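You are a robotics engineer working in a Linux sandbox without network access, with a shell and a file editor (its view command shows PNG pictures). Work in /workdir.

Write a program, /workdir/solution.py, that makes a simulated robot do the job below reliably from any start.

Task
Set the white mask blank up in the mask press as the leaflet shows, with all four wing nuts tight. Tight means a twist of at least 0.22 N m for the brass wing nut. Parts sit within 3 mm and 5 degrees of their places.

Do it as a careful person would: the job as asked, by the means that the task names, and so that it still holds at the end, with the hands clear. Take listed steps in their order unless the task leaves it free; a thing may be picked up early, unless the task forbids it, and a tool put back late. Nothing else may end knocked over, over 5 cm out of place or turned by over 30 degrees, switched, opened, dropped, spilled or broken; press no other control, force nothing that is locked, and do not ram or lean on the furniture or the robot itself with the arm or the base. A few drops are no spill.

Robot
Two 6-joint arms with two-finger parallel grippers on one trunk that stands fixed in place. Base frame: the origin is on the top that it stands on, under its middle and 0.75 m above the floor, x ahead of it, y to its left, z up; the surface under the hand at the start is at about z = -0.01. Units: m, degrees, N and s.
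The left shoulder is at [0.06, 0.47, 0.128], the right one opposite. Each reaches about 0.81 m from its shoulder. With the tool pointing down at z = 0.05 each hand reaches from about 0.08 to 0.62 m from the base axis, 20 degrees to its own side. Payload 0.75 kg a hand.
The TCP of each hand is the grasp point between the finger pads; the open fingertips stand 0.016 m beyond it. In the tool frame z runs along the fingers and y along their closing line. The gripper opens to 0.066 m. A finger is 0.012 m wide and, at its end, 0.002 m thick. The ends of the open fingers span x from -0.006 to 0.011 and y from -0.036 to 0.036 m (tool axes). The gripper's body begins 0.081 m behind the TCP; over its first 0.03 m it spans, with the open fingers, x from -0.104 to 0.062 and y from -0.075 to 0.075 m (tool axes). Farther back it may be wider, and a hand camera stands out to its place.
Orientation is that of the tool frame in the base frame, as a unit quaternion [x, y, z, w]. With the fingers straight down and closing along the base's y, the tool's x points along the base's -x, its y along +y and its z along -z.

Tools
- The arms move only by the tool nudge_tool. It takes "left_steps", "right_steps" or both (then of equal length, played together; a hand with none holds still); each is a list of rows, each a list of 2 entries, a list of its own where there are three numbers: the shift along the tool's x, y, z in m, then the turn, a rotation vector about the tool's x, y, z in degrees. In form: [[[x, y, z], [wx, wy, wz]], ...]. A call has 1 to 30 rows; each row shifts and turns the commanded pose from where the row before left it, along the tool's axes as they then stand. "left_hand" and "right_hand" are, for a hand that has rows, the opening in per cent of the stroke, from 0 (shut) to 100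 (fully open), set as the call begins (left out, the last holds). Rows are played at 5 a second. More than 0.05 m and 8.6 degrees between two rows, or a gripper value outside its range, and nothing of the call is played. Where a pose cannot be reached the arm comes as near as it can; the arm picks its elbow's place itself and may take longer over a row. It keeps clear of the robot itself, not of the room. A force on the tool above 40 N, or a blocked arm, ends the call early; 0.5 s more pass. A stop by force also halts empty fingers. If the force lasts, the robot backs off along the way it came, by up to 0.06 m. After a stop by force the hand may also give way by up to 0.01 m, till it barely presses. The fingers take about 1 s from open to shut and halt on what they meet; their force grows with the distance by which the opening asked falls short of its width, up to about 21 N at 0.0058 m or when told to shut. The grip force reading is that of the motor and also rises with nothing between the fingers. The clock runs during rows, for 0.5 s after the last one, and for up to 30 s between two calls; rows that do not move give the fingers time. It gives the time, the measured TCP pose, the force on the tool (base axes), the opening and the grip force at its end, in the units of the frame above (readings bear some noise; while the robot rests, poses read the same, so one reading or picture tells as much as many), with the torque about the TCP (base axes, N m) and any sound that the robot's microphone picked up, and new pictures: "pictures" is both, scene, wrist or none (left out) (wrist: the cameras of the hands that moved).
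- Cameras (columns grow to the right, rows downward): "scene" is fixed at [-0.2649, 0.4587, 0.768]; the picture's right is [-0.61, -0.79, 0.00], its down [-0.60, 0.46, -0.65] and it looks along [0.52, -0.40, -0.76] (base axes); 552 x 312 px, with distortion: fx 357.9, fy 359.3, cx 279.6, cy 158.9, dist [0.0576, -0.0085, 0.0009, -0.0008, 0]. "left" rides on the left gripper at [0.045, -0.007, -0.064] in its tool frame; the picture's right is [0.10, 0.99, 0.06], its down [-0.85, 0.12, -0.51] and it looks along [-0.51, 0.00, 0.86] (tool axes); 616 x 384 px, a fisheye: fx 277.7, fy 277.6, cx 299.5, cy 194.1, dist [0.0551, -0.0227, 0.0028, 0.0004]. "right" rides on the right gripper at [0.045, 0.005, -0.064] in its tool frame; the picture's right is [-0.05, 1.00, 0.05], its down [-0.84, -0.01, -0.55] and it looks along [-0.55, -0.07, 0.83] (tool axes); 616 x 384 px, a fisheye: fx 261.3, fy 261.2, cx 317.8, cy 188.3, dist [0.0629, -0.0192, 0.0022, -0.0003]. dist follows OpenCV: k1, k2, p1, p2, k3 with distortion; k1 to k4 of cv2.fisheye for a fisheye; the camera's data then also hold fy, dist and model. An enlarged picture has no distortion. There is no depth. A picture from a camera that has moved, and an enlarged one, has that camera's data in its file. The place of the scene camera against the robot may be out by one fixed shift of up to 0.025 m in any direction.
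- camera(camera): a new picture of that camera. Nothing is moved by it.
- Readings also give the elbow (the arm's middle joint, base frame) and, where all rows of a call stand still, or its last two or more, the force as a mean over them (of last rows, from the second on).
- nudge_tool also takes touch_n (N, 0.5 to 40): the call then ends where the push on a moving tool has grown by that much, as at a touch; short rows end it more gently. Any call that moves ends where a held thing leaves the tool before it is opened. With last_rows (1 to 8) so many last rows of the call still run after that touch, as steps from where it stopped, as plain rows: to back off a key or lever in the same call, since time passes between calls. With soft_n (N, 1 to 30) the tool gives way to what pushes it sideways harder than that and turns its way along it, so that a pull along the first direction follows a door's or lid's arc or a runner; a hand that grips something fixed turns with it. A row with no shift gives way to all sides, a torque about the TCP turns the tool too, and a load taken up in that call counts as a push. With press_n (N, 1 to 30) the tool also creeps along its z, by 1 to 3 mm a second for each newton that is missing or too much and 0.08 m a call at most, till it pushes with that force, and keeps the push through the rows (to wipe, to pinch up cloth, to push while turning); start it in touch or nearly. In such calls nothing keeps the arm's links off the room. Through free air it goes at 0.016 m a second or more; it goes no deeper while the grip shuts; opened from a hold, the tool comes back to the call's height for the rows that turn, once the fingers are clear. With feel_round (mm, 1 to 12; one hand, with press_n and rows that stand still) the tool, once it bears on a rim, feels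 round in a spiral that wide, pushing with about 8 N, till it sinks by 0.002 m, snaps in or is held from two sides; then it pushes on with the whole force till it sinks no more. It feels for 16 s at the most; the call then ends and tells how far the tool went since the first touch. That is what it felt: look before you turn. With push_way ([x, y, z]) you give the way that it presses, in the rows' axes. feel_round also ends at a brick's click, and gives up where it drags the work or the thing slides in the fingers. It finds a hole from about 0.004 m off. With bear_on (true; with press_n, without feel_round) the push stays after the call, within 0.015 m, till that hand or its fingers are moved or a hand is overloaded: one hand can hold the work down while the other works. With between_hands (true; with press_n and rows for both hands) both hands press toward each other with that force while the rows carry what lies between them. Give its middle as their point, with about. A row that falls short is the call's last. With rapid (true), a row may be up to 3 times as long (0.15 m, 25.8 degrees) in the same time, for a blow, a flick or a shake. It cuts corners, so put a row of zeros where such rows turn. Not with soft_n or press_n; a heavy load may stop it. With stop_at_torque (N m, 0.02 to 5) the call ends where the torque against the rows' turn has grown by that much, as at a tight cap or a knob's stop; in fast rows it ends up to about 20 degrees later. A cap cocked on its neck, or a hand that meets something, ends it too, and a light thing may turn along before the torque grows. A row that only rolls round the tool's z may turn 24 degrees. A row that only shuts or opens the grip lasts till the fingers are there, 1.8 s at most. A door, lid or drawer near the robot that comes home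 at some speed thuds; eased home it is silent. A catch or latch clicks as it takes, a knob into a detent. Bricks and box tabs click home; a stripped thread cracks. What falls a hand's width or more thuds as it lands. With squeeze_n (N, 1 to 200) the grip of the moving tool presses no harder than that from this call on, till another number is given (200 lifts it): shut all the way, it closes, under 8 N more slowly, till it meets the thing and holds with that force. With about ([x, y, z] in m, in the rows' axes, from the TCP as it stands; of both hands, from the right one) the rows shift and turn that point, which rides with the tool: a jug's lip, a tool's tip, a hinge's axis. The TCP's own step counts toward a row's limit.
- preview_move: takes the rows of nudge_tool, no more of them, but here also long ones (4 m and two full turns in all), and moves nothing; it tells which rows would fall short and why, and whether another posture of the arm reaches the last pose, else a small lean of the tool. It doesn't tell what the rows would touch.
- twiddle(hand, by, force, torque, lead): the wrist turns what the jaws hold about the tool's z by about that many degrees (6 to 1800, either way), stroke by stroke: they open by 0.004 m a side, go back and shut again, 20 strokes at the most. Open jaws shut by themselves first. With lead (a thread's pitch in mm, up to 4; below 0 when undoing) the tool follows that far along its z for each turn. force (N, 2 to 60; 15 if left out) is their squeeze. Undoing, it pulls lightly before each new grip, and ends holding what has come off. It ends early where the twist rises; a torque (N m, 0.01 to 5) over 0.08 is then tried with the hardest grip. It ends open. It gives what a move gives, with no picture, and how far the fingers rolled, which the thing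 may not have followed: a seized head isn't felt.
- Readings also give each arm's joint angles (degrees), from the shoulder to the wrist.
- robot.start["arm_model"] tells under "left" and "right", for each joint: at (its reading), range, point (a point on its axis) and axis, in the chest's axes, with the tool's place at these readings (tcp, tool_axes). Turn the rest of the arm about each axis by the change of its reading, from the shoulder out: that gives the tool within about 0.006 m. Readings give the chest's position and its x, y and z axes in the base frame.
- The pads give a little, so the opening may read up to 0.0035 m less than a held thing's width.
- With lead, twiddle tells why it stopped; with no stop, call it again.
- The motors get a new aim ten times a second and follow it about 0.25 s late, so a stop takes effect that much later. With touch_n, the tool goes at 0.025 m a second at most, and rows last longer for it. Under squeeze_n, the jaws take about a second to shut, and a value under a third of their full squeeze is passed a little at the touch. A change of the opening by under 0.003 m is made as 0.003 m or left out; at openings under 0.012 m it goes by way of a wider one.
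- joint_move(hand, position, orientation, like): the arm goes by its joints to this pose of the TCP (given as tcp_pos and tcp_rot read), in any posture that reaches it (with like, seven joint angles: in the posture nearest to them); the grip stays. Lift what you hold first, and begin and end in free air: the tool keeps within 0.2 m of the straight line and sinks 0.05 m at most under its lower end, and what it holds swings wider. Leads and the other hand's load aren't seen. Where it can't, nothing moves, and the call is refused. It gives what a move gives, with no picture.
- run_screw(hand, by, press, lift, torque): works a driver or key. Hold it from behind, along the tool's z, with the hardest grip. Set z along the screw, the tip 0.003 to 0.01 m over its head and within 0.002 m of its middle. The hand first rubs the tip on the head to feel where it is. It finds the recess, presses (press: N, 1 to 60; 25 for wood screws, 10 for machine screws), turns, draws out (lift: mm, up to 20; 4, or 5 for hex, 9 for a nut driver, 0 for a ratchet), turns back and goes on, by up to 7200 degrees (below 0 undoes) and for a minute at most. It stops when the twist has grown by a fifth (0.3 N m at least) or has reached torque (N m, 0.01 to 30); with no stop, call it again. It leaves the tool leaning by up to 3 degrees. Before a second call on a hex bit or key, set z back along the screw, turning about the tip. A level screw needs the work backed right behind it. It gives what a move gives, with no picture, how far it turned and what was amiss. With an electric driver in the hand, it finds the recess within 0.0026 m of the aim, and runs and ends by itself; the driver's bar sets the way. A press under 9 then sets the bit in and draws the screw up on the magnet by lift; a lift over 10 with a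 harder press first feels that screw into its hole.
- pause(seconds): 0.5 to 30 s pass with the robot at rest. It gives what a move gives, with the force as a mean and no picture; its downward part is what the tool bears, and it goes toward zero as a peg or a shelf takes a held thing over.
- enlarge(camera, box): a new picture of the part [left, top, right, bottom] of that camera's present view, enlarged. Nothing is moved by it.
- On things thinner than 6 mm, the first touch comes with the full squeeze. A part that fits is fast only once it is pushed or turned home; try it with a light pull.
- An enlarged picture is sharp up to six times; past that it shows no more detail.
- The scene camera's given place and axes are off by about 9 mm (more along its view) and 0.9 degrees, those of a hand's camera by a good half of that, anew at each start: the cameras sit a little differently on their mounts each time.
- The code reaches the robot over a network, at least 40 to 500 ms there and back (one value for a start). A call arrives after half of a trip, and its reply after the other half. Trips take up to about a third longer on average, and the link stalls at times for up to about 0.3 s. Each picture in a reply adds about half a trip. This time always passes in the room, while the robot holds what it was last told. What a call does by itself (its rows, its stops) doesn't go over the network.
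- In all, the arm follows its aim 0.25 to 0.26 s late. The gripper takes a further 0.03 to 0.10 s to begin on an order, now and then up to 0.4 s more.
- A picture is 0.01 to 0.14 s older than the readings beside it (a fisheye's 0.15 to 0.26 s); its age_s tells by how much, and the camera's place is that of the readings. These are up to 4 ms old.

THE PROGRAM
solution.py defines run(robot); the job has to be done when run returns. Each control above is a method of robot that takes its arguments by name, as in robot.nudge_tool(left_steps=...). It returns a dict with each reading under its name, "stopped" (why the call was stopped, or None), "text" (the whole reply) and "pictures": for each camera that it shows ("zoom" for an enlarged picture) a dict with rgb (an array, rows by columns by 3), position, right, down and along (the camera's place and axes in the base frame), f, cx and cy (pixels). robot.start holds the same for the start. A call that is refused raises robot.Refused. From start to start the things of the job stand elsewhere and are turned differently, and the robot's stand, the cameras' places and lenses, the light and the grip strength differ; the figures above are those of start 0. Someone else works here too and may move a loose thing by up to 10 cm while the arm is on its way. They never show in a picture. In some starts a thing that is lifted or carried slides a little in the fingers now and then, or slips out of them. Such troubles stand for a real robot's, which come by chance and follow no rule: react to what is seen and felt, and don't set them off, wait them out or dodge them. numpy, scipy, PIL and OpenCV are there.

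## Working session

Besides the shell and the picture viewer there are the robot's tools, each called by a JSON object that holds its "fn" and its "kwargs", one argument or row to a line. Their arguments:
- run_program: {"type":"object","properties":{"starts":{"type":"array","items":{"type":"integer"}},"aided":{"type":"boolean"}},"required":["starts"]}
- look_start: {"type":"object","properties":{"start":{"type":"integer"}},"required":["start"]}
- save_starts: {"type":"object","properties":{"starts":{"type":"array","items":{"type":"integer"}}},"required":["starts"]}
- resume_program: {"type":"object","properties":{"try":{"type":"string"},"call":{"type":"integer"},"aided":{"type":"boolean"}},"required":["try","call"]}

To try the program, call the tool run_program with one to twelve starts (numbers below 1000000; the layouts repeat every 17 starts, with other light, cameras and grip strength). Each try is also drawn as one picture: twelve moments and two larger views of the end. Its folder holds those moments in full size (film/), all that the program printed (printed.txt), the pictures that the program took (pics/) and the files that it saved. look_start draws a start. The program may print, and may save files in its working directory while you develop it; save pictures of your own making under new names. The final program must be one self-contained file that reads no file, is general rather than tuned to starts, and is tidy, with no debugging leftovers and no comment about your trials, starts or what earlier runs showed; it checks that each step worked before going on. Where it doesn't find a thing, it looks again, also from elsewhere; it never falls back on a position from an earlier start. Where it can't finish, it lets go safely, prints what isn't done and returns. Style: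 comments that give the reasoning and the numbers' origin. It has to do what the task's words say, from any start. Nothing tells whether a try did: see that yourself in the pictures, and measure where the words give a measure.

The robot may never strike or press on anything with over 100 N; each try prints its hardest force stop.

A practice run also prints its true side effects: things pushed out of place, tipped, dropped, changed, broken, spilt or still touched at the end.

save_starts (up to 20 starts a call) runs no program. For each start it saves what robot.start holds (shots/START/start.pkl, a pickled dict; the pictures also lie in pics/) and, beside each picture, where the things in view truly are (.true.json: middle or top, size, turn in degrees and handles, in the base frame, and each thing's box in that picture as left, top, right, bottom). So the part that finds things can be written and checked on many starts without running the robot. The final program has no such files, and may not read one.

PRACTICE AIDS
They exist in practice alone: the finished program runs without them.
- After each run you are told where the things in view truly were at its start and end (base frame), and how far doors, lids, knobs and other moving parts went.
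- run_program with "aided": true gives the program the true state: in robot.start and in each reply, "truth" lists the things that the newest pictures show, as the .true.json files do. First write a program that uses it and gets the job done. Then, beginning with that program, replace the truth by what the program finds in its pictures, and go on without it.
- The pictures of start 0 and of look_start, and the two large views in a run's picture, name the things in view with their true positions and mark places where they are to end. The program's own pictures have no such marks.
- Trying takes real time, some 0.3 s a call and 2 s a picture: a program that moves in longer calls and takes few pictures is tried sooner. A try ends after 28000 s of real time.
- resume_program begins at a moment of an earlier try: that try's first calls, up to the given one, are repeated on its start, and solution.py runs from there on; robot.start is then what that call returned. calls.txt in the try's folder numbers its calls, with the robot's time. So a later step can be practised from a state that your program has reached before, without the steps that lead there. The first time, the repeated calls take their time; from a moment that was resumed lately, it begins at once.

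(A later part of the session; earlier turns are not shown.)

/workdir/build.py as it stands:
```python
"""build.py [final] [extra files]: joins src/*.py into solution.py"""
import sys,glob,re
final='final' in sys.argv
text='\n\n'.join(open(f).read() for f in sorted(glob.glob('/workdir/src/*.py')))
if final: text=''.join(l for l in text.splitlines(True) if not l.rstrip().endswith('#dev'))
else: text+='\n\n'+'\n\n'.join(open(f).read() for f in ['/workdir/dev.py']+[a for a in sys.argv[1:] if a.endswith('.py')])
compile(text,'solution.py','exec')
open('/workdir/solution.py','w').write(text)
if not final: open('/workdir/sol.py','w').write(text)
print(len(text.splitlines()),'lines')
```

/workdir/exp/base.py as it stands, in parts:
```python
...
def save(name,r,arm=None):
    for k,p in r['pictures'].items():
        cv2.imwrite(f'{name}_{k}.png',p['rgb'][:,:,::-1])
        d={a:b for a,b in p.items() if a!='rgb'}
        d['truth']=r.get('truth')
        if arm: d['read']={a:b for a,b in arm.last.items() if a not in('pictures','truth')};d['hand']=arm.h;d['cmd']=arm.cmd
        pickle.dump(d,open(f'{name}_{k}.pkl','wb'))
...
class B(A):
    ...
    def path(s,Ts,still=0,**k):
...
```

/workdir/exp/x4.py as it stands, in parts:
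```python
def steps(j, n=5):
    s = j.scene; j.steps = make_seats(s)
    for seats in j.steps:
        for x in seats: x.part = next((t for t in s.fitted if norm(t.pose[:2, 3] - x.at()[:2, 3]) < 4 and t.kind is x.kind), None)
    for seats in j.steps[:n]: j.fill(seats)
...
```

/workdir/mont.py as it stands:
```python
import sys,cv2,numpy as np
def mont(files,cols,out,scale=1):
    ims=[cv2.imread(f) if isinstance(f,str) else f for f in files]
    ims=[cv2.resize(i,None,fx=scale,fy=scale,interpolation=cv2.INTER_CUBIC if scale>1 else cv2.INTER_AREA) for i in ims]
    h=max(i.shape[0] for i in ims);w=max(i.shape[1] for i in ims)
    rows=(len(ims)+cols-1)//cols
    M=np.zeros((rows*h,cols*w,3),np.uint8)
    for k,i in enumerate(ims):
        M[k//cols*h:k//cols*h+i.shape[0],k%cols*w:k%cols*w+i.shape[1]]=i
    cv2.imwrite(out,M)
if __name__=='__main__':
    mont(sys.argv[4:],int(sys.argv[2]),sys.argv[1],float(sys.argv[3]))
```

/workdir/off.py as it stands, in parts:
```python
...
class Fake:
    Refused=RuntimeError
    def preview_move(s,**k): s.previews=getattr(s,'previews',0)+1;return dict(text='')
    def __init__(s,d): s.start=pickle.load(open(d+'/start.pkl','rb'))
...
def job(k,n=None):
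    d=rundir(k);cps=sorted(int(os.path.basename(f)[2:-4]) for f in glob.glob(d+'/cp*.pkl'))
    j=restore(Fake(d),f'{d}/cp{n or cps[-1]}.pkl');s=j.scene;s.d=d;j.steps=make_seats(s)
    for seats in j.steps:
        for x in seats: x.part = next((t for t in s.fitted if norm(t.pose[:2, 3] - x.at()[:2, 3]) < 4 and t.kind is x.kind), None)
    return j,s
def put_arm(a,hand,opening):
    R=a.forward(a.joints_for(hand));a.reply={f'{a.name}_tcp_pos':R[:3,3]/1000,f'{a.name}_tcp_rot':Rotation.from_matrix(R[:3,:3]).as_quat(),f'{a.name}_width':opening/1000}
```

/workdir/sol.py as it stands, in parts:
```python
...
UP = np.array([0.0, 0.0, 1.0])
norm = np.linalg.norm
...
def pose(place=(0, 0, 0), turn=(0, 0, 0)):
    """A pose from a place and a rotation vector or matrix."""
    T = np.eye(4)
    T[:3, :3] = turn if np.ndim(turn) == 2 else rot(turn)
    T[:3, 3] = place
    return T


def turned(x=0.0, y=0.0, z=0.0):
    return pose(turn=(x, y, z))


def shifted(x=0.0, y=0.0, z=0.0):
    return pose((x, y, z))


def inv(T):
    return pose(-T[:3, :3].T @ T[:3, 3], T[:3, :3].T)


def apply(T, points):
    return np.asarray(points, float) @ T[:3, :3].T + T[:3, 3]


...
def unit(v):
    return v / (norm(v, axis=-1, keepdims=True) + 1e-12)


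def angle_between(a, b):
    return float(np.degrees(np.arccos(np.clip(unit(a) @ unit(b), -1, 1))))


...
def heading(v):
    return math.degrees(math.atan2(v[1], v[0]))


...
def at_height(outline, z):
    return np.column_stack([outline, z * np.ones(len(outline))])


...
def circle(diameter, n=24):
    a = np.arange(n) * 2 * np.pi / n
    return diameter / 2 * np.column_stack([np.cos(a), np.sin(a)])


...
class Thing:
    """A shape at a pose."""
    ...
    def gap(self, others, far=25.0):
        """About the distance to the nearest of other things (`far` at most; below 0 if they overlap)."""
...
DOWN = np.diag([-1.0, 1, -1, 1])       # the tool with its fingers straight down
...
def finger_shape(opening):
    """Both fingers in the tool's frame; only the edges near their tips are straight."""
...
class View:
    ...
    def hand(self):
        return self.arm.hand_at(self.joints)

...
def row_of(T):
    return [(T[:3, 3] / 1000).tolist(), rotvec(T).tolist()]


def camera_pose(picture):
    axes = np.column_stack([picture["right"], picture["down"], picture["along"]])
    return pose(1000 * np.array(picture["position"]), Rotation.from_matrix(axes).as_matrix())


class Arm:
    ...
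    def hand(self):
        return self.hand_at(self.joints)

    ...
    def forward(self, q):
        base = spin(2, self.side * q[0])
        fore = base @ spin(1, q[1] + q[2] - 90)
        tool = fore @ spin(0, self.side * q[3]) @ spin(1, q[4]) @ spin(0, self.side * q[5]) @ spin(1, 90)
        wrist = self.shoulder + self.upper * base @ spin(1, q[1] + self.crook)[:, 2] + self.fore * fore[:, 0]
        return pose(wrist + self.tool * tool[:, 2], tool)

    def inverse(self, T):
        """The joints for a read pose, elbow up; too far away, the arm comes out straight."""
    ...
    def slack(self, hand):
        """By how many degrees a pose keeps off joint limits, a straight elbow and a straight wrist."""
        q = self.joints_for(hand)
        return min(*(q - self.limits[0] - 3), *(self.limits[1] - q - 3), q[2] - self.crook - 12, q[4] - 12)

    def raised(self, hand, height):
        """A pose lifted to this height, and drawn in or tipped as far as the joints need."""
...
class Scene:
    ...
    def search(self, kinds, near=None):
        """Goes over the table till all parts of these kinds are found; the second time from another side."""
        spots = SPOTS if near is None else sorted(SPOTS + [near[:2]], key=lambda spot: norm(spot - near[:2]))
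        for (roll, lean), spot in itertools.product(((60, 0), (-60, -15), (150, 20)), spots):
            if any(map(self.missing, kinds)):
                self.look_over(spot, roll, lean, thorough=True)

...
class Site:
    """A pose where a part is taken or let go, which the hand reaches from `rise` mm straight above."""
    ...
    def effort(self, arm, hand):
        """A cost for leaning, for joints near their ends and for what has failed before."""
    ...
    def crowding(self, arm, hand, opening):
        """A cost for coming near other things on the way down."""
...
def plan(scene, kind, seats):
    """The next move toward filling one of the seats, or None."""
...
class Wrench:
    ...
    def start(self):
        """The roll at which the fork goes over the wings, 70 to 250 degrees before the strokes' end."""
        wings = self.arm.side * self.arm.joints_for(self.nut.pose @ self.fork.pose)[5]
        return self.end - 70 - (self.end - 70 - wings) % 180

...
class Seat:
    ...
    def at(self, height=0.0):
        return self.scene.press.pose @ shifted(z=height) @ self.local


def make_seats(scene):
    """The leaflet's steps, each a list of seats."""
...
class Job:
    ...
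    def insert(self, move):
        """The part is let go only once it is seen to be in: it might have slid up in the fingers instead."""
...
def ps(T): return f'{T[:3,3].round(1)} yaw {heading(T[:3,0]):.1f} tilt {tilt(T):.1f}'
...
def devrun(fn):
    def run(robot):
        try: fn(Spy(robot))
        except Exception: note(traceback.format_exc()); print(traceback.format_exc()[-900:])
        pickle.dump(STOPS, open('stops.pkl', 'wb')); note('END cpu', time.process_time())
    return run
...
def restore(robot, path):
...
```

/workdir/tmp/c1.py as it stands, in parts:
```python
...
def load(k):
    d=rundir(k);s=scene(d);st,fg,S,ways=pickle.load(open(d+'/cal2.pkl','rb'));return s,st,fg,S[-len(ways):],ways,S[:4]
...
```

View /workdir/runs/030_start35/film.png

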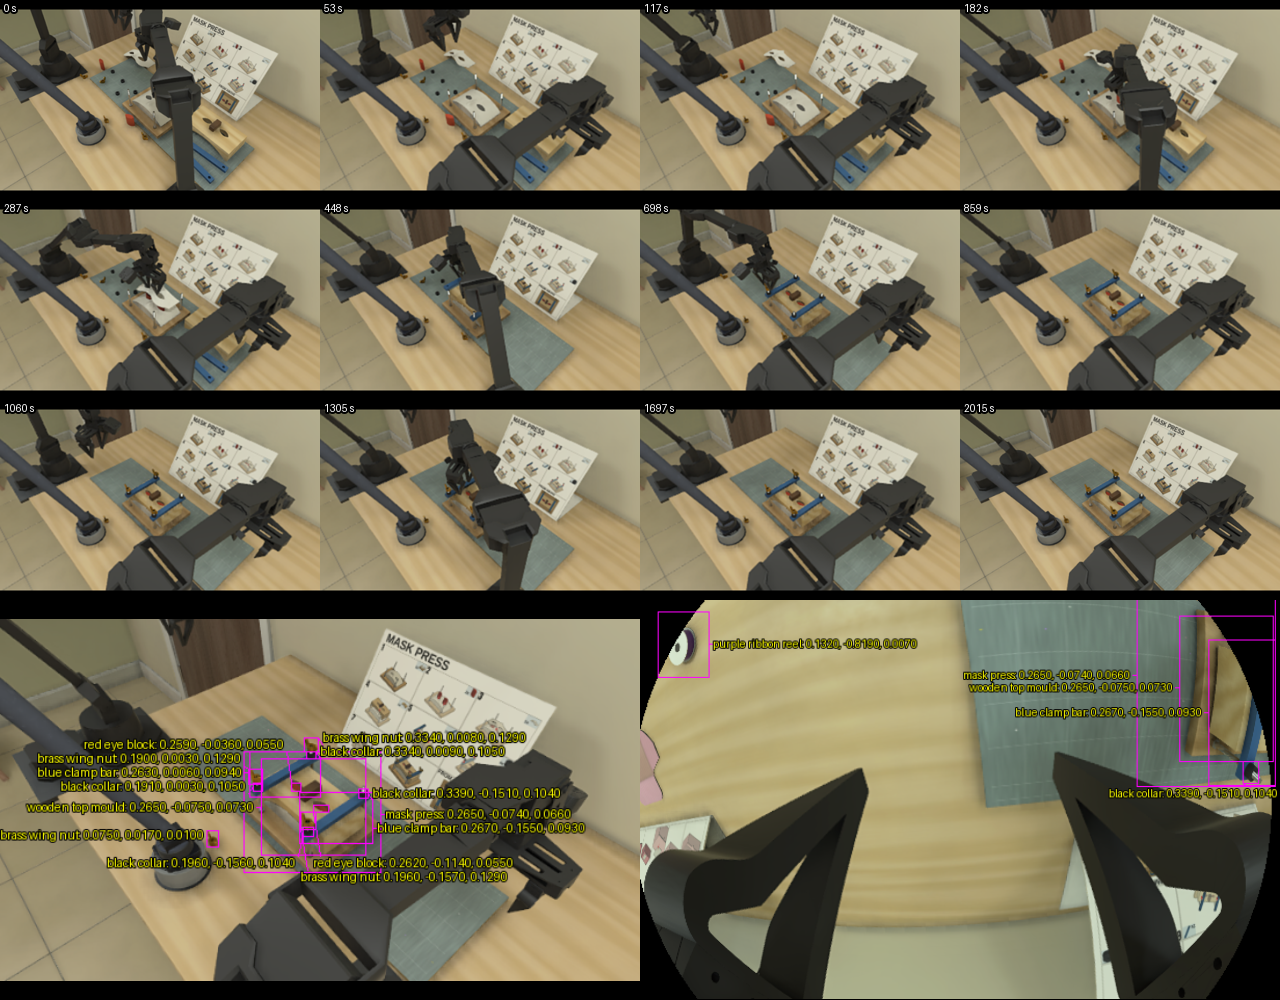

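```bash
cd /workdir && cat > exp/pole.py <<'EOF'
from off import *
j,s=job('030_start35',659)
t=[t for t in s.loose][0];k=t.kind;print(ps(t.pose),s.scale)
src=Site(s,k,t.pose,thing=t)
for a in s.arms:
    put_arm(a,a.home,66);a.command=a.read
    for g in k.grips:
        for i,tw in enumerate(k.twins):
            H=t.pose@tw@g.pose;e=src.effort(a,H)
            if e<1e9:
                n=getattr(a.robot,'previews',0);op=g.width+6;c=src.crowding(a,H,op)
                f,p=Thing(finger_shape(round(op)),H),Thing(a.palm,H)
                if p.gap([s.fixtures[0]])>-8: print(a.name,'w',round(g.width),'fits',g.fits,'z',H[:3,2],'x',H[:3,0],'e %.1f c %.1f'%(e,c),'prev',getattr(a.robot,'previews',0)-n,'f %.0f p %.0f'%(f.gap([s.fixtures[0]],60),p.gap([s.fixtures[0]],60)),'other %.0f %.0f'%(f.gap(src.obstacles),p.gap(src.obstacles)))
EOF
./py exp/pole.py | cut -c1-170
```

```text
[77.7 19.3  0.3] yaw 88.4 tilt 0.8 1.0490080327898674
left w 41 fits True z [-0.35  0.01 -0.93] x [-0.93  0.03  0.35] e 0.9 c inf prev 0 f 20 p 5 other 20 -19
left w 41 fits True z [-0.51  0.02 -0.86] x [ 0.86 -0.02 -0.51] e 1.3 c inf prev 0 f 20 p -3 other 20 -8
left w 41 fits True z [-0.51  0.02 -0.86] x [-0.86  0.02  0.51] e 1.3 c inf prev 0 f 17 p 20 other 18 -22
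left w 18 fits True z [-0.08 -0.16 -0.98] x [-0.36 -0.92  0.18] e 1.1 c inf prev 0 f 1 p -1 other 1 -1
left w 18 fits True z [-0.14 -0.31 -0.94] x [ 0.34  0.87 -0.34] e 1.2 c inf prev 0 f 5 p 2 other 5 2
left w 18 fits True z [-0.14 -0.31 -0.94] x [-0.34 -0.87  0.34] e 1.3 c 1.0 prev 1 f 11 p 14 other 11 15
left w 41 fits True z [-0.65  0.02 -0.76] x [ 0.76 -0.02 -0.65] e 1.8 c inf prev 0 f 18 p 19 other 18 -37
left w 41 fits True z [-0.65  0.02 -0.76] x [-0.76  0.02  0.65] e 1.8 c inf prev 0 f 18 p 29 other 18 -41
left w 18 fits True z [-0.2  -0.46 -0.87] x [ 0.31  0.81 -0.5 ] e 2.2 c inf prev 0 f 12 p 3 other 13 3
left w 18 fits True z [-0.2  -0.46 -0.87] x [-0.31 -0.81  0.5 ] e 2.3 c 0.7 prev 1 f 14 p 16 other 15 16
left w 18 fits True z [-0.03 -0.5  -0.87] x [ 0.02  0.87 -0.5 ] e 4.6 c inf prev 0 f 0 p 1 other 1 2
left w 18 fits True z [-0.17  0.48 -0.86] x [-0.27  0.82  0.51] e 1.9 c inf prev 0 f -2 p -5 other -2 -6
left w 41 fits True z [-0.19  0.01 -0.98] x [-0.98  0.03  0.19] e 0.7 c inf prev 0 f 20 p -6 other 21 -19
left w 41 fits True z [-0.35  0.01 -0.93] x [-0.93  0.03  0.35] e 0.9 c inf prev 0 f 23 p 8 other 23 -19
left w 18 fits True z [-0.25 -0.59 -0.77] x [ 0.27  0.71 -0.64] e 3.1 c 5.0 prev 1 f 14 p 10 other 14 11
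left w 18 fits True z [-0.25 -0.59 -0.77] x [-0.27 -0.71  0.64] e 3.1 c inf prev 0 f 16 p 25 other 16 -0
left w 18 fits True z [-0.21  0.61 -0.76] x [ 0.23 -0.72 -0.65] e 3.8 c inf prev 0 f 0 p 3 other 1 4
left w 41 fits True z [-0.77  0.02 -0.63] x [ 0.63 -0.02 -0.77] e 2.5 c inf prev 0 f 20 p 34 other 19 -44
left w 41 fits True z [-0.77  0.02 -0.63] x [-0.63  0.02  0.77] e 2.5 c inf prev 0 f 17 p 37 other 15 -42
left w 41 fits True z [-0.51  0.02 -0.86] x [ 0.86 -0.02 -0.51] e 1.3 c inf prev 0 f 21 p -1 other 21 -8
left w 41 fits True z [-0.51  0.02 -0.86] x [-0.86  0.02  0.51] e 1.3 c inf prev 0 f 20 p 21 other 21 -26
left w 41 fits True z [-0.65  0.02 -0.76] x [ 0.76 -0.02 -0.65] e 1.8 c inf prev 0 f 23 p 21 other 23 -37
left w 41 fits True z [-0.65  0.02 -0.76] x [-0.76  0.02  0.65] e 1.8 c inf prev 0 f 23 p 31 other 23 -43
left w 18 fits True z [-0.29 -0.71 -0.64] x [ 0.23  0.6  -0.77] e 2.9 c inf prev 0 f 16 p 23 other 15 11
left w 18 fits True z [-0.29 -0.71 -0.64] x [-0.23 -0.6   0.77] e 2.9 c inf prev 0 f 18 p 28 other 10 -12
left w 18 fits True z [ 0.23 -0.72 -0.65] x [-0.21  0.61 -0.76] e 3.5 c inf prev 0 f 0 p 6 other -1 6
left w 18 fits True z [ 0.23 -0.72 -0.65] x [ 0.21 -0.61  0.76] e 3.4 c inf prev 0 f 1 p 9 other 1 9
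left w 41 fits True z [-0.87  0.03 -0.49] x [ 0.49 -0.01 -0.87] e 3.3 c inf prev 0 f 17 p 52 other 6 -41
left w 41 fits True z [-0.87  0.03 -0.49] x [-0.49  0.01  0.87] e 3.4 c inf prev 0 f 15 p 60 other 3 -43
left w 41 fits False z [-0.87  0.03 -0.49] x [-0.49  0.01  0.87] e 3.4 c inf prev 0 f 21 p 60 other 1 -44
left w 41 fits False z [-0.87  0.03 -0.49] x [ 0.49 -0.01 -0.87] e 3.4 c inf prev 0 f 22 p 60 other 5 -41
left w 41 fits True z [-0.77  0.02 -0.63] x [ 0.63 -0.02 -0.77] e 2.5 c inf prev 0 f 21 p 33 other 22 -42
left w 41 fits True z [-0.77  0.02 -0.63] x [-0.63  0.02  0.77] e 2.5 c inf prev 0 f 21 p 42 other 16 -38
left w 18 fits True z [-0.33 -0.8  -0.5 ] x [ 0.17  0.47 -0.87] e 3.4 c inf prev 0 f 17 p 32 other 5 3
left w 18 fits True z [-0.33 -0.8  -0.5 ] x [-0.17 -0.47  0.87] e 3.0 c inf prev 0 f 19 p 36 other 3 -19
left w 18 fits True z [-0.03 -0.86 -0.5 ] x [-0.   -0.5   0.86] e 6.9 c inf prev 0 f 15 p 29 other 15 11
left w 18 fits True z [ 0.27 -0.82 -0.51] x [-0.17  0.48 -0.86] e 4.8 c inf prev 0 f 4 p 15 other 5 16
left w 18 fits True z [ 0.27 -0.82 -0.51] x [ 0.17 -0.48  0.86] e 3.1 c inf prev 0 f 6 p 20 other 6 20
left w 41 fits True z [-0.87  0.03 -0.49] x [ 0.49 -0.01 -0.87] e 3.3 c inf prev 0 f 21 p 58 other 9 -43
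left w 41 fits True z [-0.87  0.03 -0.49] x [-0.49  0.01  0.87] e 3.4 c inf prev 0 f 21 p 60 other 2 -41
right w 41 fits True z [-0.19  0.01 -0.98] x [-0.98  0.03  0.19] e 0.8 c inf prev 0 f 18 p -4 other 19 -18
right w 41 fits True z [-0.35  0.01 -0.93] x [-0.93  0.03  0.35] e 1.0 c inf prev 0 f 20 p 10 other 20 -19
right w 41 fits True z [-0.51  0.02 -0.86] x [ 0.86 -0.02 -0.51] e 1.4 c inf prev 0 f 20 p -3 other 20 -8
right w 41 fits True z [-0.51  0.02 -0.86] x [-0.86  0.02  0.51] e 1.4 c inf prev 0 f 17 p 22 other 18 -22
right w 18 fits True z [-0.08 -0.16 -0.98] x [-0.36 -0.92  0.18] e 1.0 c inf prev 0 f 1 p -1 other 1 -1
right w 18 fits True z [-0.14 -0.31 -0.94] x [ 0.34  0.87 -0.34] e 2.3 c inf prev 0 f 5 p 2 other 5 2
right w 18 fits True z [-0.14 -0.31 -0.94] x [-0.34 -0.87  0.34] e 1.6 c 2.0 prev 1 f 11 p 13 other 11 13
right w 18 fits True z [-0.02 -0.34 -0.94] x [-0.02 -0.94  0.34] e 1.6 c inf prev 0 f -3 p -7 other -3 -8
right w 41 fits True z [-0.65  0.02 -0.76] x [ 0.76 -0.02 -0.65] e 1.9 c inf prev 0 f 18 p 19 other 18 -37
right w 41 fits True z [-0.65  0.02 -0.76] x [-0.76  0.02  0.65] e 1.9 c inf prev 0 f 18 p 32 other 18 -41
right w 18 fits True z [-0.2  -0.46 -0.87] x [ 0.31  0.81 -0.5 ] e 3.2 c inf prev 0 f 12 p 3 other 13 3
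right w 18 fits True z [-0.17  0.48 -0.86] x [-0.27  0.82  0.51] e 1.9 c inf prev 0 f -2 p -5 other -2 -6
right w 41 fits True z [-0.19  0.01 -0.98] x [-0.98  0.03  0.19] e 0.8 c inf prev 0 f 20 p -2 other 21 -19
right w 41 fits True z [-0.35  0.01 -0.93] x [-0.93  0.03  0.35] e 1.0 c inf prev 0 f 23 p 12 other 23 -19
right w 18 fits True z [-0.21  0.61 -0.76] x [ 0.23 -0.72 -0.65] e 3.0 c inf prev 0 f 0 p 3 other 1 4
right w 18 fits True z [-0.21  0.61 -0.76] x [-0.23  0.72  0.65] e 3.0 c inf prev 0 f 3 p 9 other 4 10
right w 41 fits True z [-0.77  0.02 -0.63] x [ 0.63 -0.02 -0.77] e 2.6 c inf prev 0 f 20 p 34 other 19 -44
right w 41 fits True z [-0.77  0.02 -0.63] x [-0.63  0.02  0.77] e 2.7 c inf prev 0 f 17 p 43 other 15 -42
right w 41 fits True z [-0.51  0.02 -0.86] x [ 0.86 -0.02 -0.51] e 1.4 c inf prev 0 f 21 p -1 other 21 -12
right w 41 fits True z [-0.51  0.02 -0.86] x [-0.86  0.02  0.51] e 1.4 c inf prev 0 f 20 p 24 other 21 -26
right w 41 fits True z [-0.65  0.02 -0.76] x [ 0.76 -0.02 -0.65] e 1.9 c inf prev 0 f 23 p 21 other 23 -37
right w 41 fits True z [-0.65  0.02 -0.76] x [-0.76  0.02  0.65] e 1.9 c inf prev 0 f 23 p 33 other 23 -43
right w 18 fits True z [-0.25  0.73 -0.64] x [ 0.19 -0.61 -0.77] e 3.0 c inf prev 0 f 6 p 18 other 7 5
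right w 18 fits True z [-0.25  0.73 -0.64] x [-0.19  0.61  0.77] e 2.9 c inf prev 0 f 9 p 18 other 9 -1
right w 41 fits True z [-0.87  0.03 -0.49] x [ 0.49 -0.01 -0.87] e 3.6 c inf prev 0 f 17 p 52 other 6 -41
right w 41 fits True z [-0.87  0.03 -0.49] x [-0.49  0.01  0.87] e 3.6 c inf prev 0 f 15 p 60 other 3 -43
right w 41 fits False z [-0.87  0.03 -0.49] x [-0.49  0.01  0.87] e 3.7 c inf prev 0 f 21 p 60 other 1 -44
right w 41 fits False z [-0.87  0.03 -0.49] x [ 0.49 -0.01 -0.87] e 3.6 c inf prev 0 f 22 p 60 other 5 -41
right w 41 fits True z [-0.77  0.02 -0.63] x [ 0.63 -0.02 -0.77] e 2.6 c inf prev 0 f 21 p 33 other 22 -42
right w 41 fits True z [-0.77  0.02 -0.63] x [-0.63  0.02  0.77] e 2.7 c inf prev 0 f 21 p 60 other 16 -38
right w 18 fits True z [-0.28  0.82 -0.49] x [ 0.15 -0.47 -0.87] e 3.4 c inf prev 0 f 10 p 24 other 10 -1
right w 18 fits True z [-0.28  0.82 -0.49] x [-0.15  0.47  0.87] e 3.1 c inf prev 0 f 11 p 27 other 8 -5
right w 41 fits True z [-0.87  0.03 -0.49] x [ 0.49 -0.01 -0.87] e 3.6 c inf prev 0 f 21 p 58 other 9 -43
right w 41 fits True z [-0.87  0.03 -0.49] x [-0.49  0.01  0.87] e 3.6 c inf prev 0 f 21 p 60 other 2 -41
```

```bash
cd /workdir && grep -l preview exp/*.py; f=$(grep -l preview_move exp/x*.py | tail -1); echo $f; cat $f; grep -l "body" runs/*/log.txt runs/*/printed.txt | head
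```

```text
exp/e3.py
exp/plans.py
exp/pole.py
exp/x9.py
exp/x9.py
def x9(robot):
    s = Scene(robot); rng = np.random.default_rng(int(abs(robot.start['left_tcp_pos'][0]) * 1e4)); out = []
    for a in s.arms: a.anchor(); a.grip(66); s.park(a)
    for opening in (30, 54):
        for a in s.arms:
            a.grip(opening); n = 0
            while n < 110:
                p = np.array([rng.uniform(40, 240), a.side * 0 + np.sign(a.shoulder[1]) * rng.uniform(280, 560), rng.uniform(8, 30)]) if rng.random() < 0.65 else np.array([rng.uniform(40, 170), rng.uniform(-130, 130), rng.uniform(8, 30)])
                H = pose(p, (0, 0, rng.uniform(-180, 180))) @ DOWN @ turned(y=rng.uniform(-55, 55))
                if a.slack(H) < 2: continue
                g = min(Thing(x, H).gap(s.fixtures, 60) for x in (finger_shape(opening), a.palm))
                if not -3 < g < 40: continue
                rows = []; at = a.command
                for G in (shifted(z=150) @ H, H):
                    st = step_of(inv(at) @ G); rows.append([(st[:3] / 1000).tolist(), st[3:].tolist()]); at = G
                r = robot.preview_move(**{a.name + '_steps': rows}); n += 1
                out.append((a.name, opening, H, r['text']))
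    pickle.dump(out, open('prev.pkl', 'wb'))
run = devrun(x9)
runs/007_start10/printed.txt
runs/024_start26/printed.txt
```

```bash
cd /workdir && ls runs/*/prev.pkl; cat > exp/keep.py <<'EOF'
from off import *
from collections import Counter
import re
D=[x for f in glob.glob('runs/*/prev.pkl') for x in pickle.load(open(f,'rb'))]
print(len(D));c=Counter(re.sub(r'-?[\d.]+','#',x[3]) for x in D)
for k,v in c.most_common(6): print(v,k[:600])
P=[x for x in D if abs(x[2][1,3])<150]
j,s=job('030_start35',659)
rows=[]
for n,o,H,t in P:
    a=s.arms[n=='right'];rows.append((round(Thing(finger_shape(66),H).gap(s.fixtures,80)),round(Thing(a.palm,H).gap(s.fixtures,80)),round(norm(H[:2,3])),round(H[2,3]),'body' in t))
print(len(rows),sum(r[-1] for r in rows))
print('blocked',sorted(r[:4] for r in rows if r[-1]))
print('free',sorted(r[:4] for r in rows if not r[-1])[:40])
EOF
./py exp/keep.py
```

```text
runs/025_start1/prev.pkl
runs/025_start9/prev.pkl
880
609 every row is in reach
62 left hand would fall short: row #, # (row #: joint # at its end (# is at the shoulder); short by # m and # degrees; another posture of the arm reaches the last pose)
55 right hand would fall short: row #, # (row #: joint # at its end (# is at the shoulder); short by # m and # degrees; another posture of the arm reaches the last pose)
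45 right hand would fall short: row # (row #: the arm would meet the robot's body; short by # m and # degrees; no clear posture reaches the last pose from here; it does with the tool turned by [#, #, #] degrees about the base axes)
44 left hand would fall short: row # (row #: the arm would meet the robot's body; short by # m and # degrees; no clear posture reaches the last pose from here; it does with the tool turned by [#, #, #] degrees about the base axes)
11 right hand would fall short: row # (row #: the arm is stretched; short by # m and # degrees; another posture of the arm reaches the last pose)
388 12
blocked [(-7, -2, 99, 14), (-7, 14, 77, 21), (-6, 4, 90, 24), (-6, 17, 79, 11), (-3, 8, 75, 18), (-1, 13, 71, 20), (0, 5, 74, 26), (0, 5, 92, 10), (4, 8, 55, 14), (4, 25, 73, 14), (6, 28, 73, 17), (7, 13, 70, 23)]
free [(-11, 0, 95, 19), (-7, -2, 98, 28), (-6, 15, 78, 9), (-5, 11, 76, 13), (-2, 11, 82, 10), (-1, -2, 108, 29), (-1, 5, 131, 21), (0, 14, 95, 9), (1, 0, 109, 20), (1, 4, 81, 28), (2, 0, 120, 26), (2, 2, 115, 22), (2, 6, 118, 14), (3, 0, 130, 12), (3, 1, 119, 15), (3, 22, 90, 18), (4, -1, 132, 24), (4, 4, 79, 26), (4, 5, 114, 27), (4, 14, 94, 24), (5, 3, 116, 26), (5, 24, 92, 13), (5, 25, 84, 10), (6, 5, 125, 9), (6, 11, 101, 12), (6, 31, 93, 16), (7, -1, 138, 17), (7, 1, 138, 27), (7, 3, 100, 21), (7, 4, 124, 29), (7, 5, 120, 28), (7, 9, 115, 23), (7, 11, 90, 22), (7, 11, 116, 21), (7, 16, 139, 8), (8, 0, 82, 25), (8, 3, 138, 21), (8, 6, 116, 8), (8, 6, 116, 26), (8, 6, 121, 10)]
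```

```bash
cd /workdir && cat > exp/pole2.py <<'EOF'
from off import *
j,s=job('030_start35',659)
t=[t for t in s.loose][0];k=t.kind
for a in s.arms: put_arm(a,a.home,66);a.command=a.read
seats=[x for x in j.steps[-1] if not x.part]
t0=time.time();m=plan(s,k,seats);print(m and (m.cost,m.arm.name),time.time()-t0,s.arms[0].robot.previews)
EOF
./py exp/pole2.py | cut -c1-250; sed -n 575,582p runs/030_start35/log.txt | cut -c1-200
```

```text
  37s c659 PLAN wing nut left 4.51 from [78. 19. 11.] to [259.9 225.1   9.7] yaw 43.4 tilt 0.8 RELAY w 17.90 lean 20.00 2.32 0.75
(np.float64(4.510922624582269), 'left') 37.05758285522461 468
 792s c659   press moved [-0.25 -0.82  0.    0.    0.    0.14]
 792s c659 v133 seated r score 0.87 n 170 [ 201.  -152.5  116.9] yaw -88.5 tilt 0.8
 792s c659 SEATED wing nut [ 0.24  0.39  0.4  -0.72  0.42 -1.17] 0.87
 792s c659 CHECKPOINT 659
 794s c667 TROUBLE no wing nut was found within reach
 801s c673 v134 whole l score 0.79 n 310 [268.8 -69.   11.3] yaw -87.1 tilt 0.0
 801s c673 v134 press l score 0.88 n 189 [269.  -69.3  11.4] yaw -87.1 tilt 0.1
 801s c673   press moved [ 0.11  0.36  0.    0.   -0.    0.16]
```

```bash
cd /workdir && cat > exp/x20.py <<'EOF'
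def x20(robot):
    j = restore(robot, '/workdir/runs/030_start35/cp659.pkl'); s = j.scene; j.steps = make_seats(s)
    for seats in j.steps:
        for x in seats: x.part = next((t for t in s.fitted if norm(t.pose[:2, 3] - x.at()[:2, 3]) < 4 and t.kind is x.kind), None)
    def allows(self, hand):
        corners = [self.joints, *map(self.joints_for, (self.home, self.raised(hand, 170), hand))]
        poses = [self.command] + [self.forward(q) for a, b in zip(corners, corners[1:]) for q in np.linspace(a, b, 5)[1:]]
        rows = [row_of(inv(a) @ b) for a, b in zip(poses, poses[1:])]
        t = self.robot.preview_move(**{f"{self.name}_steps": rows})["text"]
        print(self.name, hand[:3, 3], hand[:3, 2], poses[-1][:3, 3], poses[-1][:3, 2], t[:330])
        return "body" not in t
    Arm.allows = allows
    print(plan(s, s.kinds[-1], [x for x in j.steps[-1] if not x.part]))
run = devrun(x20)
EOF
python3 build.py exp/x20.py
```

```text
2093 lines
```

{"fn": "resume_program", "kwargs": {
  "try": "030_start35",
  "call": 659
}}

```text
start 35: the program ran to its end; ended at 827 s after 9 calls; force stops 0; side effects: none; picture: runs/031_start35/film.png
truly, at the start (base frame, m): mask press middle [0.265, -0.074, 0.066], turned -88.0 degrees; red eye block middle [0.24, 0.339, 0.026], turned -96.0 degrees; red eye block middle [0.144, -0.061, 0.026], turned 112.0 degrees; white mask blank middle [0.426, 0.286, 0.022], turned -83.0 degrees; wooden top mould middle [0.355, -0.319, 0.044], turned 92.0 degrees; blue clamp bar middle [0.266, -0.363, 0.014], turned -172.0 degrees; blue clamp bar middle [0.213, -0.356, 0.014], turned 179.0 degrees; black collar middle [0.261, 0.073, 0.013], turned -4.0 degrees; black collar middle [0.258, 0.177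, 0.013], turned -100.0 degrees; black collar middle [0.193, 0.119, 0.013], turned 65.0 degrees; black collar middle [0.259, 0.27, 0.013], turned -52.0 degrees; brass wing nut middle [0.075, 0.017, 0.01], turned 87.0 degrees; brass wing nut middle [0.134, 0.333, 0.01], turned 128.0 degrees; brass wing nut middle [0.185, 0.235, 0.018], turned 23.0 degrees; brass wing nut middle [0.147, -0.153, 0.01], turned 90.0 degrees; press project board middle [0.288, -0.074, 0.003], turned -88.0 degrees
truly, at the end (base frame, m): mask press middle [0.265, -0.074, 0.066], turned -88.0 degrees; red eye block middle [0.259, -0.036, 0.055], turned 81.0 degrees; red eye block middle [0.262, -0.114, 0.055], turned 103.0 degrees; white mask blank middle [0.269, -0.074, 0.057], turned -88.0 degrees; wooden top mould middle [0.265, -0.075, 0.073], turned -88.0 degrees; blue clamp bar middle [0.267, -0.155, 0.093], turned 92.0 degrees; blue clamp bar middle [0.263, 0.006, 0.094], turned -88.0 degrees; black collar middle [0.339, -0.151, 0.104], turned 45.0 degrees; black collar middle [0.334, 0.009, 0.105], turned 19.0 degrees; black collar middle [0.191, 0.003, 0.105], turned -141.0 degrees; black collar middle [0.196, -0.156, 0.104], turned 9.0 degrees; brass wing nut middle [0.075, 0.017, 0.01], turned 87.0 degrees; brass wing nut middle [0.334, 0.008, 0.129], turned -88.0 degrees; brass wing nut middle [0.19, 0.003, 0.129], turned -88.0 degrees; brass wing nut middle [0.196, -0.157, 0.129], turned 91.0 degrees; press project board middle [0.288, -0.074, 0.003], turned -88.0 degrees
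hort by 0.012 m and 0.0 degrees; no clear posture reaches the last pose from here; it does with the tool turned by [-13.0, 26.0, -7.0] degrees about the base axes)
left [78.11 25.93 17.39] [-0.14 -0.31 -0.94] [72.11 19.69 16.43] [-0.13 -0.33 -0.94] left hand would fall short: row 11, 12 (row 11: the arm would meet the robot's body; short by 0.012 m and 0.0 degrees; no clear posture reaches the last pose from here; it does with the tool turned by [-13.0, 26.0, -7.0] degrees about the base axes)
right [78.11 25.93 17.39] [-0.14 -0.31 -0.94] [88.88 16.37 17.94] [-0.11 -0.37 -0.92] right hand would fall short: row 12 (row 12: the arm would meet the robot's body; short by 0.008 m and 0.0 degrees; no clear posture reaches the last pose from here; it does with the tool turned by [6.0, 13.0, -6.0] degrees about the base axes)
right [78.11 25.93 17.39] [-0.14 -0.31 -0.94] [88.88 16.37 17.94] [-0.11 -0.37 -0.92] right hand would fall short: row 12 (row 12: the arm would meet the robot's body; short by 0.008 m and 0.0 degrees; no clear posture reaches the last pose from here; it does with the tool turned by [6.0, 13.0, -6.0] degrees about the base axes)
left [78.75 27.52 15.8 ] [-0.2  -0.46 -0.87] [74.13 22.27 14.64] [-0.19 -0.47 -0.86] left hand would fall short: row 11, 12 (row 11: the arm would meet the robot's body; short by 0.013 m and 0.0 degrees; no clear posture reaches the last pose from here; it does with the tool turned by [-14.0, 5.0, 0.0] degrees about the base axes)
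left [78.75 27.52 15.8 ] [-0.2  -0.46 -0.87] [74.13 22.27 14.64] [-0.19 -0.47 -0.86] left hand would fall short: row 11, 12 (row 11: the arm would meet the robot's body; short by 0.013 m and 0.0 degrees; no clear posture reaches the last pose from here; it does with the tool turned by [-14.0, 5.0, 0.0] degrees about the base axes)
left [77.03 23.29 19.08] [-0.25 -0.59 -0.77] [73.33 20.08 16.39] [-0.24 -0.59 -0.77] left hand would fall short: row 11, 12 (row 11: the arm would meet the robot's body; short by 0.011 m and 0.0 degrees; no clear posture reaches the last pose from here; it does with the tool turned by [4.0, 11.0, -10.0] degrees about the base axes)
left [77.03 23.29 19.08] [-0.25 -0.59 -0.77] [73.33 20.08 16.39] [-0.24 -0.59 -0.77] left hand would fall short: row 11, 12 (row 11: the arm would meet the robot's body; short by 0.011 m and 0.0 degrees; no clear posture reaches the last pose from here; it does with the tool turned by [4.0, 11.0, -10.0] degrees about the base axes)
None
```

```bash
cd /workdir && cat > exp/x21.py <<'EOF'
def x21(robot):
    import re
    j = restore(robot, '/workdir/runs/030_start35/cp659.pkl'); s = j.scene; rng = np.random.default_rng(1); out = []
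    for a in s.arms: a.offsets, a.stand = np.zeros(6), np.eye(4)
    n = 0
    while n < 900:
        a = s.arms[n % 2]; base = n >= 450
        c = a.shoulder * (1, 1, 0) if base else np.zeros(3)
        ang = np.radians(rng.uniform(-100, 20) * np.sign(a.shoulder[1]) if base else rng.uniform(-80, 80)); u = np.array([np.cos(ang), np.sin(ang), 0])
        z = rng.uniform(0, 40) if rng.random() < .7 else rng.uniform(40, 200)
        lean = rng.uniform(0, 60) * (rng.random() < .8); d = rng.uniform(-np.pi, np.pi)
        R = pose(turn=lean * np.array([np.cos(d), np.sin(d), 0])) @ turned(z=rng.uniform(-180, 180)) @ DOWN
        rs = np.linspace(290, 110, 19) if base else np.linspace(220, 40, 19)
        Hs = [shifted(*(c + r * u + z * UP)) @ R for r in rs]
        ok = [a.slack(H) > 0 for H in Hs]; m = ok.index(False) if False in ok else len(ok)
        if m < 10 or max(abs(a.inverse(x) - a.inverse(y)).max() for x, y in zip(Hs[:m], Hs[1:m])) > 20: continue
        Hs = Hs[:m]
        corners = [a.joints, *map(a.joints_for, (a.home, Hs[0]))]
        poses = [a.command] + [a.forward(q) for x, y in zip(corners, corners[1:]) for q in np.linspace(x, y, 5)[1:]] + Hs[1:]
        t = robot.preview_move(**{f"{a.name}_steps": [row_of(inv(x) @ y) for x, y in zip(poses, poses[1:])]})["text"]; n += 1
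        out.append((a.name, base, poses, t))
    pickle.dump(out, open('prev.pkl', 'wb'))
run = devrun(x21)
EOF
python3 build.py exp/x21.py
```

```text
2102 lines
```

{"fn": "resume_program", "kwargs": {
  "try": "030_start35",
  "call": 659
}}

```text
start 35: the program ran to its end; ended at 1023 s after 901 calls; force stops 0; side effects: none; picture: runs/032_start35/film.png
truly, at the start (base frame, m): mask press middle [0.265, -0.074, 0.066], turned -88.0 degrees; red eye block middle [0.24, 0.339, 0.026], turned -96.0 degrees; red eye block middle [0.144, -0.061, 0.026], turned 112.0 degrees; white mask blank middle [0.426, 0.286, 0.022], turned -83.0 degrees; wooden top mould middle [0.355, -0.319, 0.044], turned 92.0 degrees; blue clamp bar middle [0.266, -0.363, 0.014], turned -172.0 degrees; blue clamp bar middle [0.213, -0.356, 0.014], turned 179.0 degrees; black collar middle [0.261, 0.073, 0.013], turned -4.0 degrees; black collar middle [0.258, 0.177, 0.013], turned -100.0 degrees; black collar middle [0.193, 0.119, 0.013], turned 65.0 degrees; black collar middle [0.259, 0.27, 0.013], turned -52.0 degrees; brass wing nut middle [0.075, 0.017, 0.01], turned 87.0 degrees; brass wing nut middle [0.134, 0.333, 0.01], turned 128.0 degrees; brass wing nut middle [0.185, 0.235, 0.018], turned 23.0 degrees; brass wing nut middle [0.147, -0.153, 0.01], turned 90.0 degrees; press project board middle [0.288, -0.074, 0.003], turned -88.0 degrees
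truly, at the end (base frame, m): mask press middle [0.265, -0.074, 0.066], turned -88.0 degrees; red eye block middle [0.259, -0.036, 0.055], turned 81.0 degrees; red eye block middle [0.262, -0.114, 0.055], turned 103.0 degrees; wooden top mould middle [0.265, -0.075, 0.073], turned -88.0 degrees; blue clamp bar middle [0.267, -0.155, 0.093], turned 92.0 degrees; blue clamp bar middle [0.263, 0.006, 0.094], turned -88.0 degrees; black collar middle [0.339, -0.151, 0.104], turned 45.0 degrees; black collar middle [0.334, 0.009, 0.105], turned 19.0 degrees; black collar middle [0.191, 0.003, 0.105], turned -141.0 degrees; black collar middle [0.196, -0.156, 0.104], turned 9.0 degrees; brass wing nut middle [0.075, 0.017, 0.01], turned 87.0 degrees; brass wing nut middle [0.334, 0.008, 0.129], turned -88.0 degrees; brass wing nut middle [0.19, 0.003, 0.129], turned -88.0 degrees; brass wing nut middle [0.196, -0.157, 0.129], turned 91.0 degrees; press project board middle [0.288, -0.074, 0.003], turned -88.0 degrees; press leaflet middle [0.576, -0.12, 0.131], turned -89.0 degrees
```

```bash
cd /workdir && cat > exp/keep.py <<'EOF'
from off import *
import re
D=pickle.load(open('runs/032_start35/prev.pkl','rb'))
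j,s=job('030_start35',659)
B=[];F=[]
for n,base,P,t in D:
    m=re.search(r'\(row (\d+): ([^;]*); short by ([\d.]+) m',t)
    if m and 'body' in m.group(2) and int(m.group(1))>8:
        k=int(m.group(1));B.append((n,base,P[k-1],P[k],float(m.group(3))))
    elif not m: F.append((n,base,P[-1]))
if __name__=='__main__':
  print(len(B),len(F),[sum(b[1]==v for b in B) for v in (0,1)])
  for v in (0,1):
    print('base' if v else 'pole')
    rows=[]
    for n,base,A,H,d in B:
        a=s.arms[n=='right'];c=a.shoulder*(1,1,0)*base
        if base==v and angle_between(H[:3,2],-UP)<1:
            u=(H[:3,3]-c);rows.append((round(H[2,3]),round(norm(u[:2])),round(heading(u)),round((heading(H[:3,0])-heading(u)+180)%360-180),round(d*1000)))
    print(sorted(rows))
EOF
./py exp/keep.py
```

```text
741 148 [395, 346]
pole
[(1, 90, 30, -168, 5), (4, 80, -21, -33, 13), (4, 80, 77, 31, 9), (4, 90, 40, 32, 11), (4, 120, 0, 1, 11), (5, 100, 7, -69, 10), (6, 90, 1, -34, 4), (6, 90, 3, -175, 5), (6, 100, -26, 134, 5), (6, 100, -8, -78, 11), (7, 90, -32, -162, 4), (8, 90, 7, 175, 8), (8, 100, 47, -103, 11), (9, 80, 30, -28, 10), (10, 90, -35, 43, 9), (11, 80, 6, -179, 12), (11, 100, -60, 100, 12), (11, 100, 43, -67, 8), (12, 80, 45, 30, 8), (13, 100, -33, -66, 9), (13, 100, -30, -127, 4), (14, 80, 8, 143, 12), (14, 80, 61, 137, 12), (14, 80, 61, 143, 9), (16, 80, 44, 154, 5), (16, 100, -28, -111, 10), (16, 100, -12, -123, 4), (16, 100, -8, 22, 11), (16, 120, 59, -4, 8), (17, 90, 78, 130, 4), (17, 100, -20, -110, 10), (17, 100, -6, -20, 9), (17, 100, 4, 90, 11), (18, 100, 69, 78, 10), (19, 100, 14, -62, 4), (20, 90, -74, 33, 12), (21, 100, 0, 107, 10), (22, 90, -5, 63, 12), (23, 90, -67, -120, 13), (23, 120, -47, 10, 4), (24, 80, -13, -38, 8), (25, 110, -17, -13, 6), (26, 80, -13, 29, 8), (26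, 90, -64, -97, 10), (27, 80, -65, 175, 4), (28, 70, 18, 32, 11), (28, 90, -6, 110, 10), (29, 70, -22, 154, 6), (30, 90, -11, 26, 5), (30, 100, -23, -17, 11), (31, 70, 24, -177, 11), (31, 90, -55, 91, 6), (31, 110, 51, -22, 7), (32, 90, 18, -112, 9), (33, 100, -68, -17, 7), (35, 80, 53, -35, 5), (35, 80, 55, 90, 13), (35, 90, -18, 66, 6), (36, 70, 70, 140, 13), (36, 90, -21, -127, 4), (37, 60, -22, 164, 8), (37, 90, -62, -103, 5), (38, 70, -78, -167, 10), (38, 110, -28, 15, 5), (39, 120, 71, -19, 6), (40, 70, 64, -179, 8), (43, 110, -47, -8, 6), (47, 60, 28, 169, 11), (59, 100, 21, -9, 11), (63, 70, 19, -51, 5), (69, 60, 78, -54, 10), (81, 50, -3, -165, 9), (83, 60, 36, -70, 8), (87, 60, -67, -150, 10), (105, 60, -19, 117, 7), (108, 50, 2, 115, 10), (110, 70, -61, 116, 10), (114, 70, 64, 57, 9), (129, 80, -31, 8, 10), (155, 70, 7, -18, 5), (183, 40, -72, -25, 13), (188, 40, 7, 85, 4), (196, 50, -74, 115, 13)]
base
[(1, 170, -100, 165, 6), (2, 160, -1, 44, 13), (2, 170, -8, 16, 4), (3, 160, 5, -20, 8), (3, 170, 16, -176, 9), (3, 170, 74, -95, 10), (3, 180, 93, 85, 8), (4, 150, 84, 32, 10), (4, 170, -1, 133, 6), (4, 190, -14, 103, 5), (5, 150, -9, 32, 7), (6, 160, -21, -152, 10), (6, 160, 18, 154, 10), (6, 170, -74, -80, 10), (6, 170, 73, 81, 10), (6, 180, -85, -64, 6), (6, 180, 27, -125, 5), (6, 190, -27, 89, 5), (7, 160, -23, -144, 4), (8, 170, -85, 130, 6), (9, 170, 37, 133, 6), (10, 160, -9, -141, 6), (12, 150, 14, -33, 9), (12, 170, -72, 46, 5), (12, 170, 14, 46, 9), (14, 160, -6, -19, 4), (14, 180, 96, 102, 8), (15, 160, -45, -131, 9), (15, 170, 80, 66, 12), (16, 160, 54, 90, 10), (17, 160, -28, 132, 10), (18, 150, -2, -67, 10), (20, 150, -61, -88, 7), (21, 150, -67, -77, 8), (21, 150, 12, -33, 9), (21, 150, 58, -14, 10), (22, 150, 17, -154, 12), (23, 140, -53, 160,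 8), (26, 150, 77, 31, 7), (26, 160, 54, 101, 10), (29, 150, 74, 66, 11), (29, 160, -25, 75, 6), (30, 140, -66, 160, 4), (30, 140, -34, -178, 5), (30, 150, 72, -67, 10), (31, 150, -52, 19, 5), (31, 160, 17, -116, 6), (32, 140, 64, 166, 9), (33, 150, 2, -110, 7), (33, 160, 9, 53, 12), (34, 170, -19, 52, 4), (34, 170, 31, -64, 8), (35, 140, -16, 29, 9), (35, 150, -31, 151, 11), (35, 150, 12, -33, 7), (35, 170, 55, -116, 4), (37, 150, -51, 137, 12), (37, 170, 19, 64, 5), (38, 140, -60, -167, 8), (39, 150, -16, 40, 11), (42, 160, -25, -106, 4), (45, 150, -94, -31, 5), (50, 120, -18, -172, 10), (71, 140, -13, -110, 8), (77, 150, 47, 121, 7), (80, 130, -48, 38, 11), (80, 130, -32, 168, 5), (80, 130, 17, 27, 10), (83, 130, -7, 69, 5), (87, 110, 17, -14, 10), (90, 130, -16, -64, 7)]
```

```bash
cd /workdir && cat > exp/keep2.py <<'EOF'
import sys;sys.path.insert(0,'exp')
from keep import *
H=[];base=[];sg=[]
for n,b,A,P,d in B:
    u=unit(A[:3,3]-P[:3,3]);a=s.arms[n=='right'];c=a.shoulder*(1,1,0)*b
    H.append(shifted(*(1000*d*u-c))@P);base.append(b);sg.append(np.sign(a.shoulder[1]))
H=np.array(H);base=np.array(base,bool);sg=np.array(sg)
def sdbox(p,half): q=abs(p)-half;return norm(q.clip(0),axis=-1)+q.max(-1).clip(None,0)
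def sdcyl(p,r,top): q=np.stack([norm(p[...,:2],axis=-1)-r,p[...,2]-top],-1);return norm(q.clip(0),axis=-1)+q.max(-1).clip(None,0)
def model(x,H=H,base=base,full=False):
    S=x[12:].reshape(-1,4);S=np.vstack([S,S[:3]*(1,-1,1,1)])
    p=np.einsum('nij,kj->nki',H[:,:3,:3],S[:,:3])+H[:,None,:3,3]
    ax=unit(np.array([x[3],x[4],1]));q=p-np.array([x[5],x[6],0]);dp=norm(q-(q@ax)[...,None]*ax,axis=-1)-x[2]
    pole=np.minimum(sdcyl(p,x[0],x[1]),dp)
    bs=np.minimum(sdbox(p,x[7:10]),sdcyl(p,x[10],x[11]))
    d=np.where(base[:,None],bs,pole)-S[:,3]
    return d if full else d.min(1)
if __name__=='__main__':
  rng=np.random.default_rng(0);best=None
  for it in range(30):
    x0=np.r_[50,25,25,0,0,0,0,102,102,20,80,150, 0,30,0,15, 0,35,-40,20, 0,50,-90,30, 0,0,0,20, -70,0,-100,35, 45,0,-70,25,0,0,-130,50].astype(float) if best is None or it<8 else best.x
    r=least_squares(lambda x:np.r_[model(x),0.002*(x-x0)],x0+rng.normal(0,1,len(x0))*np.r_[5,5,5,.05,.05,np.ones(len(x0)-5)*8],loss='soft_l1',f_scale=1,max_nfev=60)
    if best is None or r.cost<best.cost: best=r;print(it,r.cost,np.percentile(abs(model(r.x)),(50,90,99)))
  x=best.x;print(x[:12]);print(x[12:].reshape(-1,4));np.save('tmp/keep.npy',x)
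  e=model(x);print([np.percentile(abs(e[base==v]),(50,90,99)) for v in (0,1)],np.bincount(model(x,full=True).argmin(1)))
EOF
./py exp/keep2.py
```

```text
0 2694.4658888124695 [ 3.23  9.36 19.18]
4 2612.086565835223 [ 3.12  8.98 20.06]
6 2520.5231575051357 [ 2.91  8.3  18.12]
8 2471.3666277754687 [ 2.96  8.51 17.78]
9 2347.526722489236 [ 2.78  8.48 16.88]
10 2321.290876619872 [ 2.76  8.24 16.87]
13 2311.5665034933363 [ 2.79  8.13 17.44]
14 2302.0277726530435 [ 2.65  8.39 17.06]
16 2288.1833440624723 [ 2.74  7.82 16.23]
17 2275.1945905247776 [ 2.81  8.27 17.04]
19 2232.448807986977 [ 2.65  8.04 16.56]
21 2223.660747378072 [ 2.65  8.06 15.39]
27 2217.487913864157 [ 2.5   8.09 16.57]
28 2200.51414296212 [ 2.48  8.07 16.42]
[108.97 101.76  78.89  -0.37   0.    41.79  -1.15 319.99 275.64  56.29 163.78 153.23]
[[   0.41   27.85   16.84  -53.62]
 [   0.67   23.69  -58.51  -22.17]
 [  -4.43   53.38  -93.25  -31.01]
 [  11.07  -26.92    4.83  -53.86]
 [ -86.23   -0.84 -121.4   -29.5 ]
 [  52.69    1.56  -87.8   -48.45]
 [  19.39   73.82 -348.53  -46.01]]
[array([ 2.5 ,  7.44, 12.68]), array([ 2.47,  9.08, 16.75])] [110  99  78  51  99  29   9  81 115  70]
```

```bash
cd /workdir && cat > exp/pole3.py <<'EOF'
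from off import *
ims=[]
for n in (0,1):
    st=pickle.load(open(f'shots/{n}/start.pkl','rb'));p=st['pictures']['scene'];C=camera_pose(p);im=cv2.resize(p['rgb'][:,:,::-1],None,fx=2,fy=2)
    print(C[:3,3])
    def pr(P): q=apply(inv(C),P);return 2*(q[:,:2]/q[:,2:]*p['f']+(p['cx'],p['cy']))
    for z in (0,25,100,200,300,400):
        for sl,col in ((0,(0,255,0)),(-0.37,(0,0,255))):
            for q in pr(at_height(circle(96 if z<30 else 50),z)+(sl*z,0,0)): cv2.circle(im,tuple(q.astype(int)),1,col,-1)
    ims.append(im)
cv2.imwrite('tmp/a.png',np.vstack(ims))
EOF
./py exp/pole3.py
```

```text
[-264.9  458.7  768. ]
[  17.5  -86.  1051.5]
```

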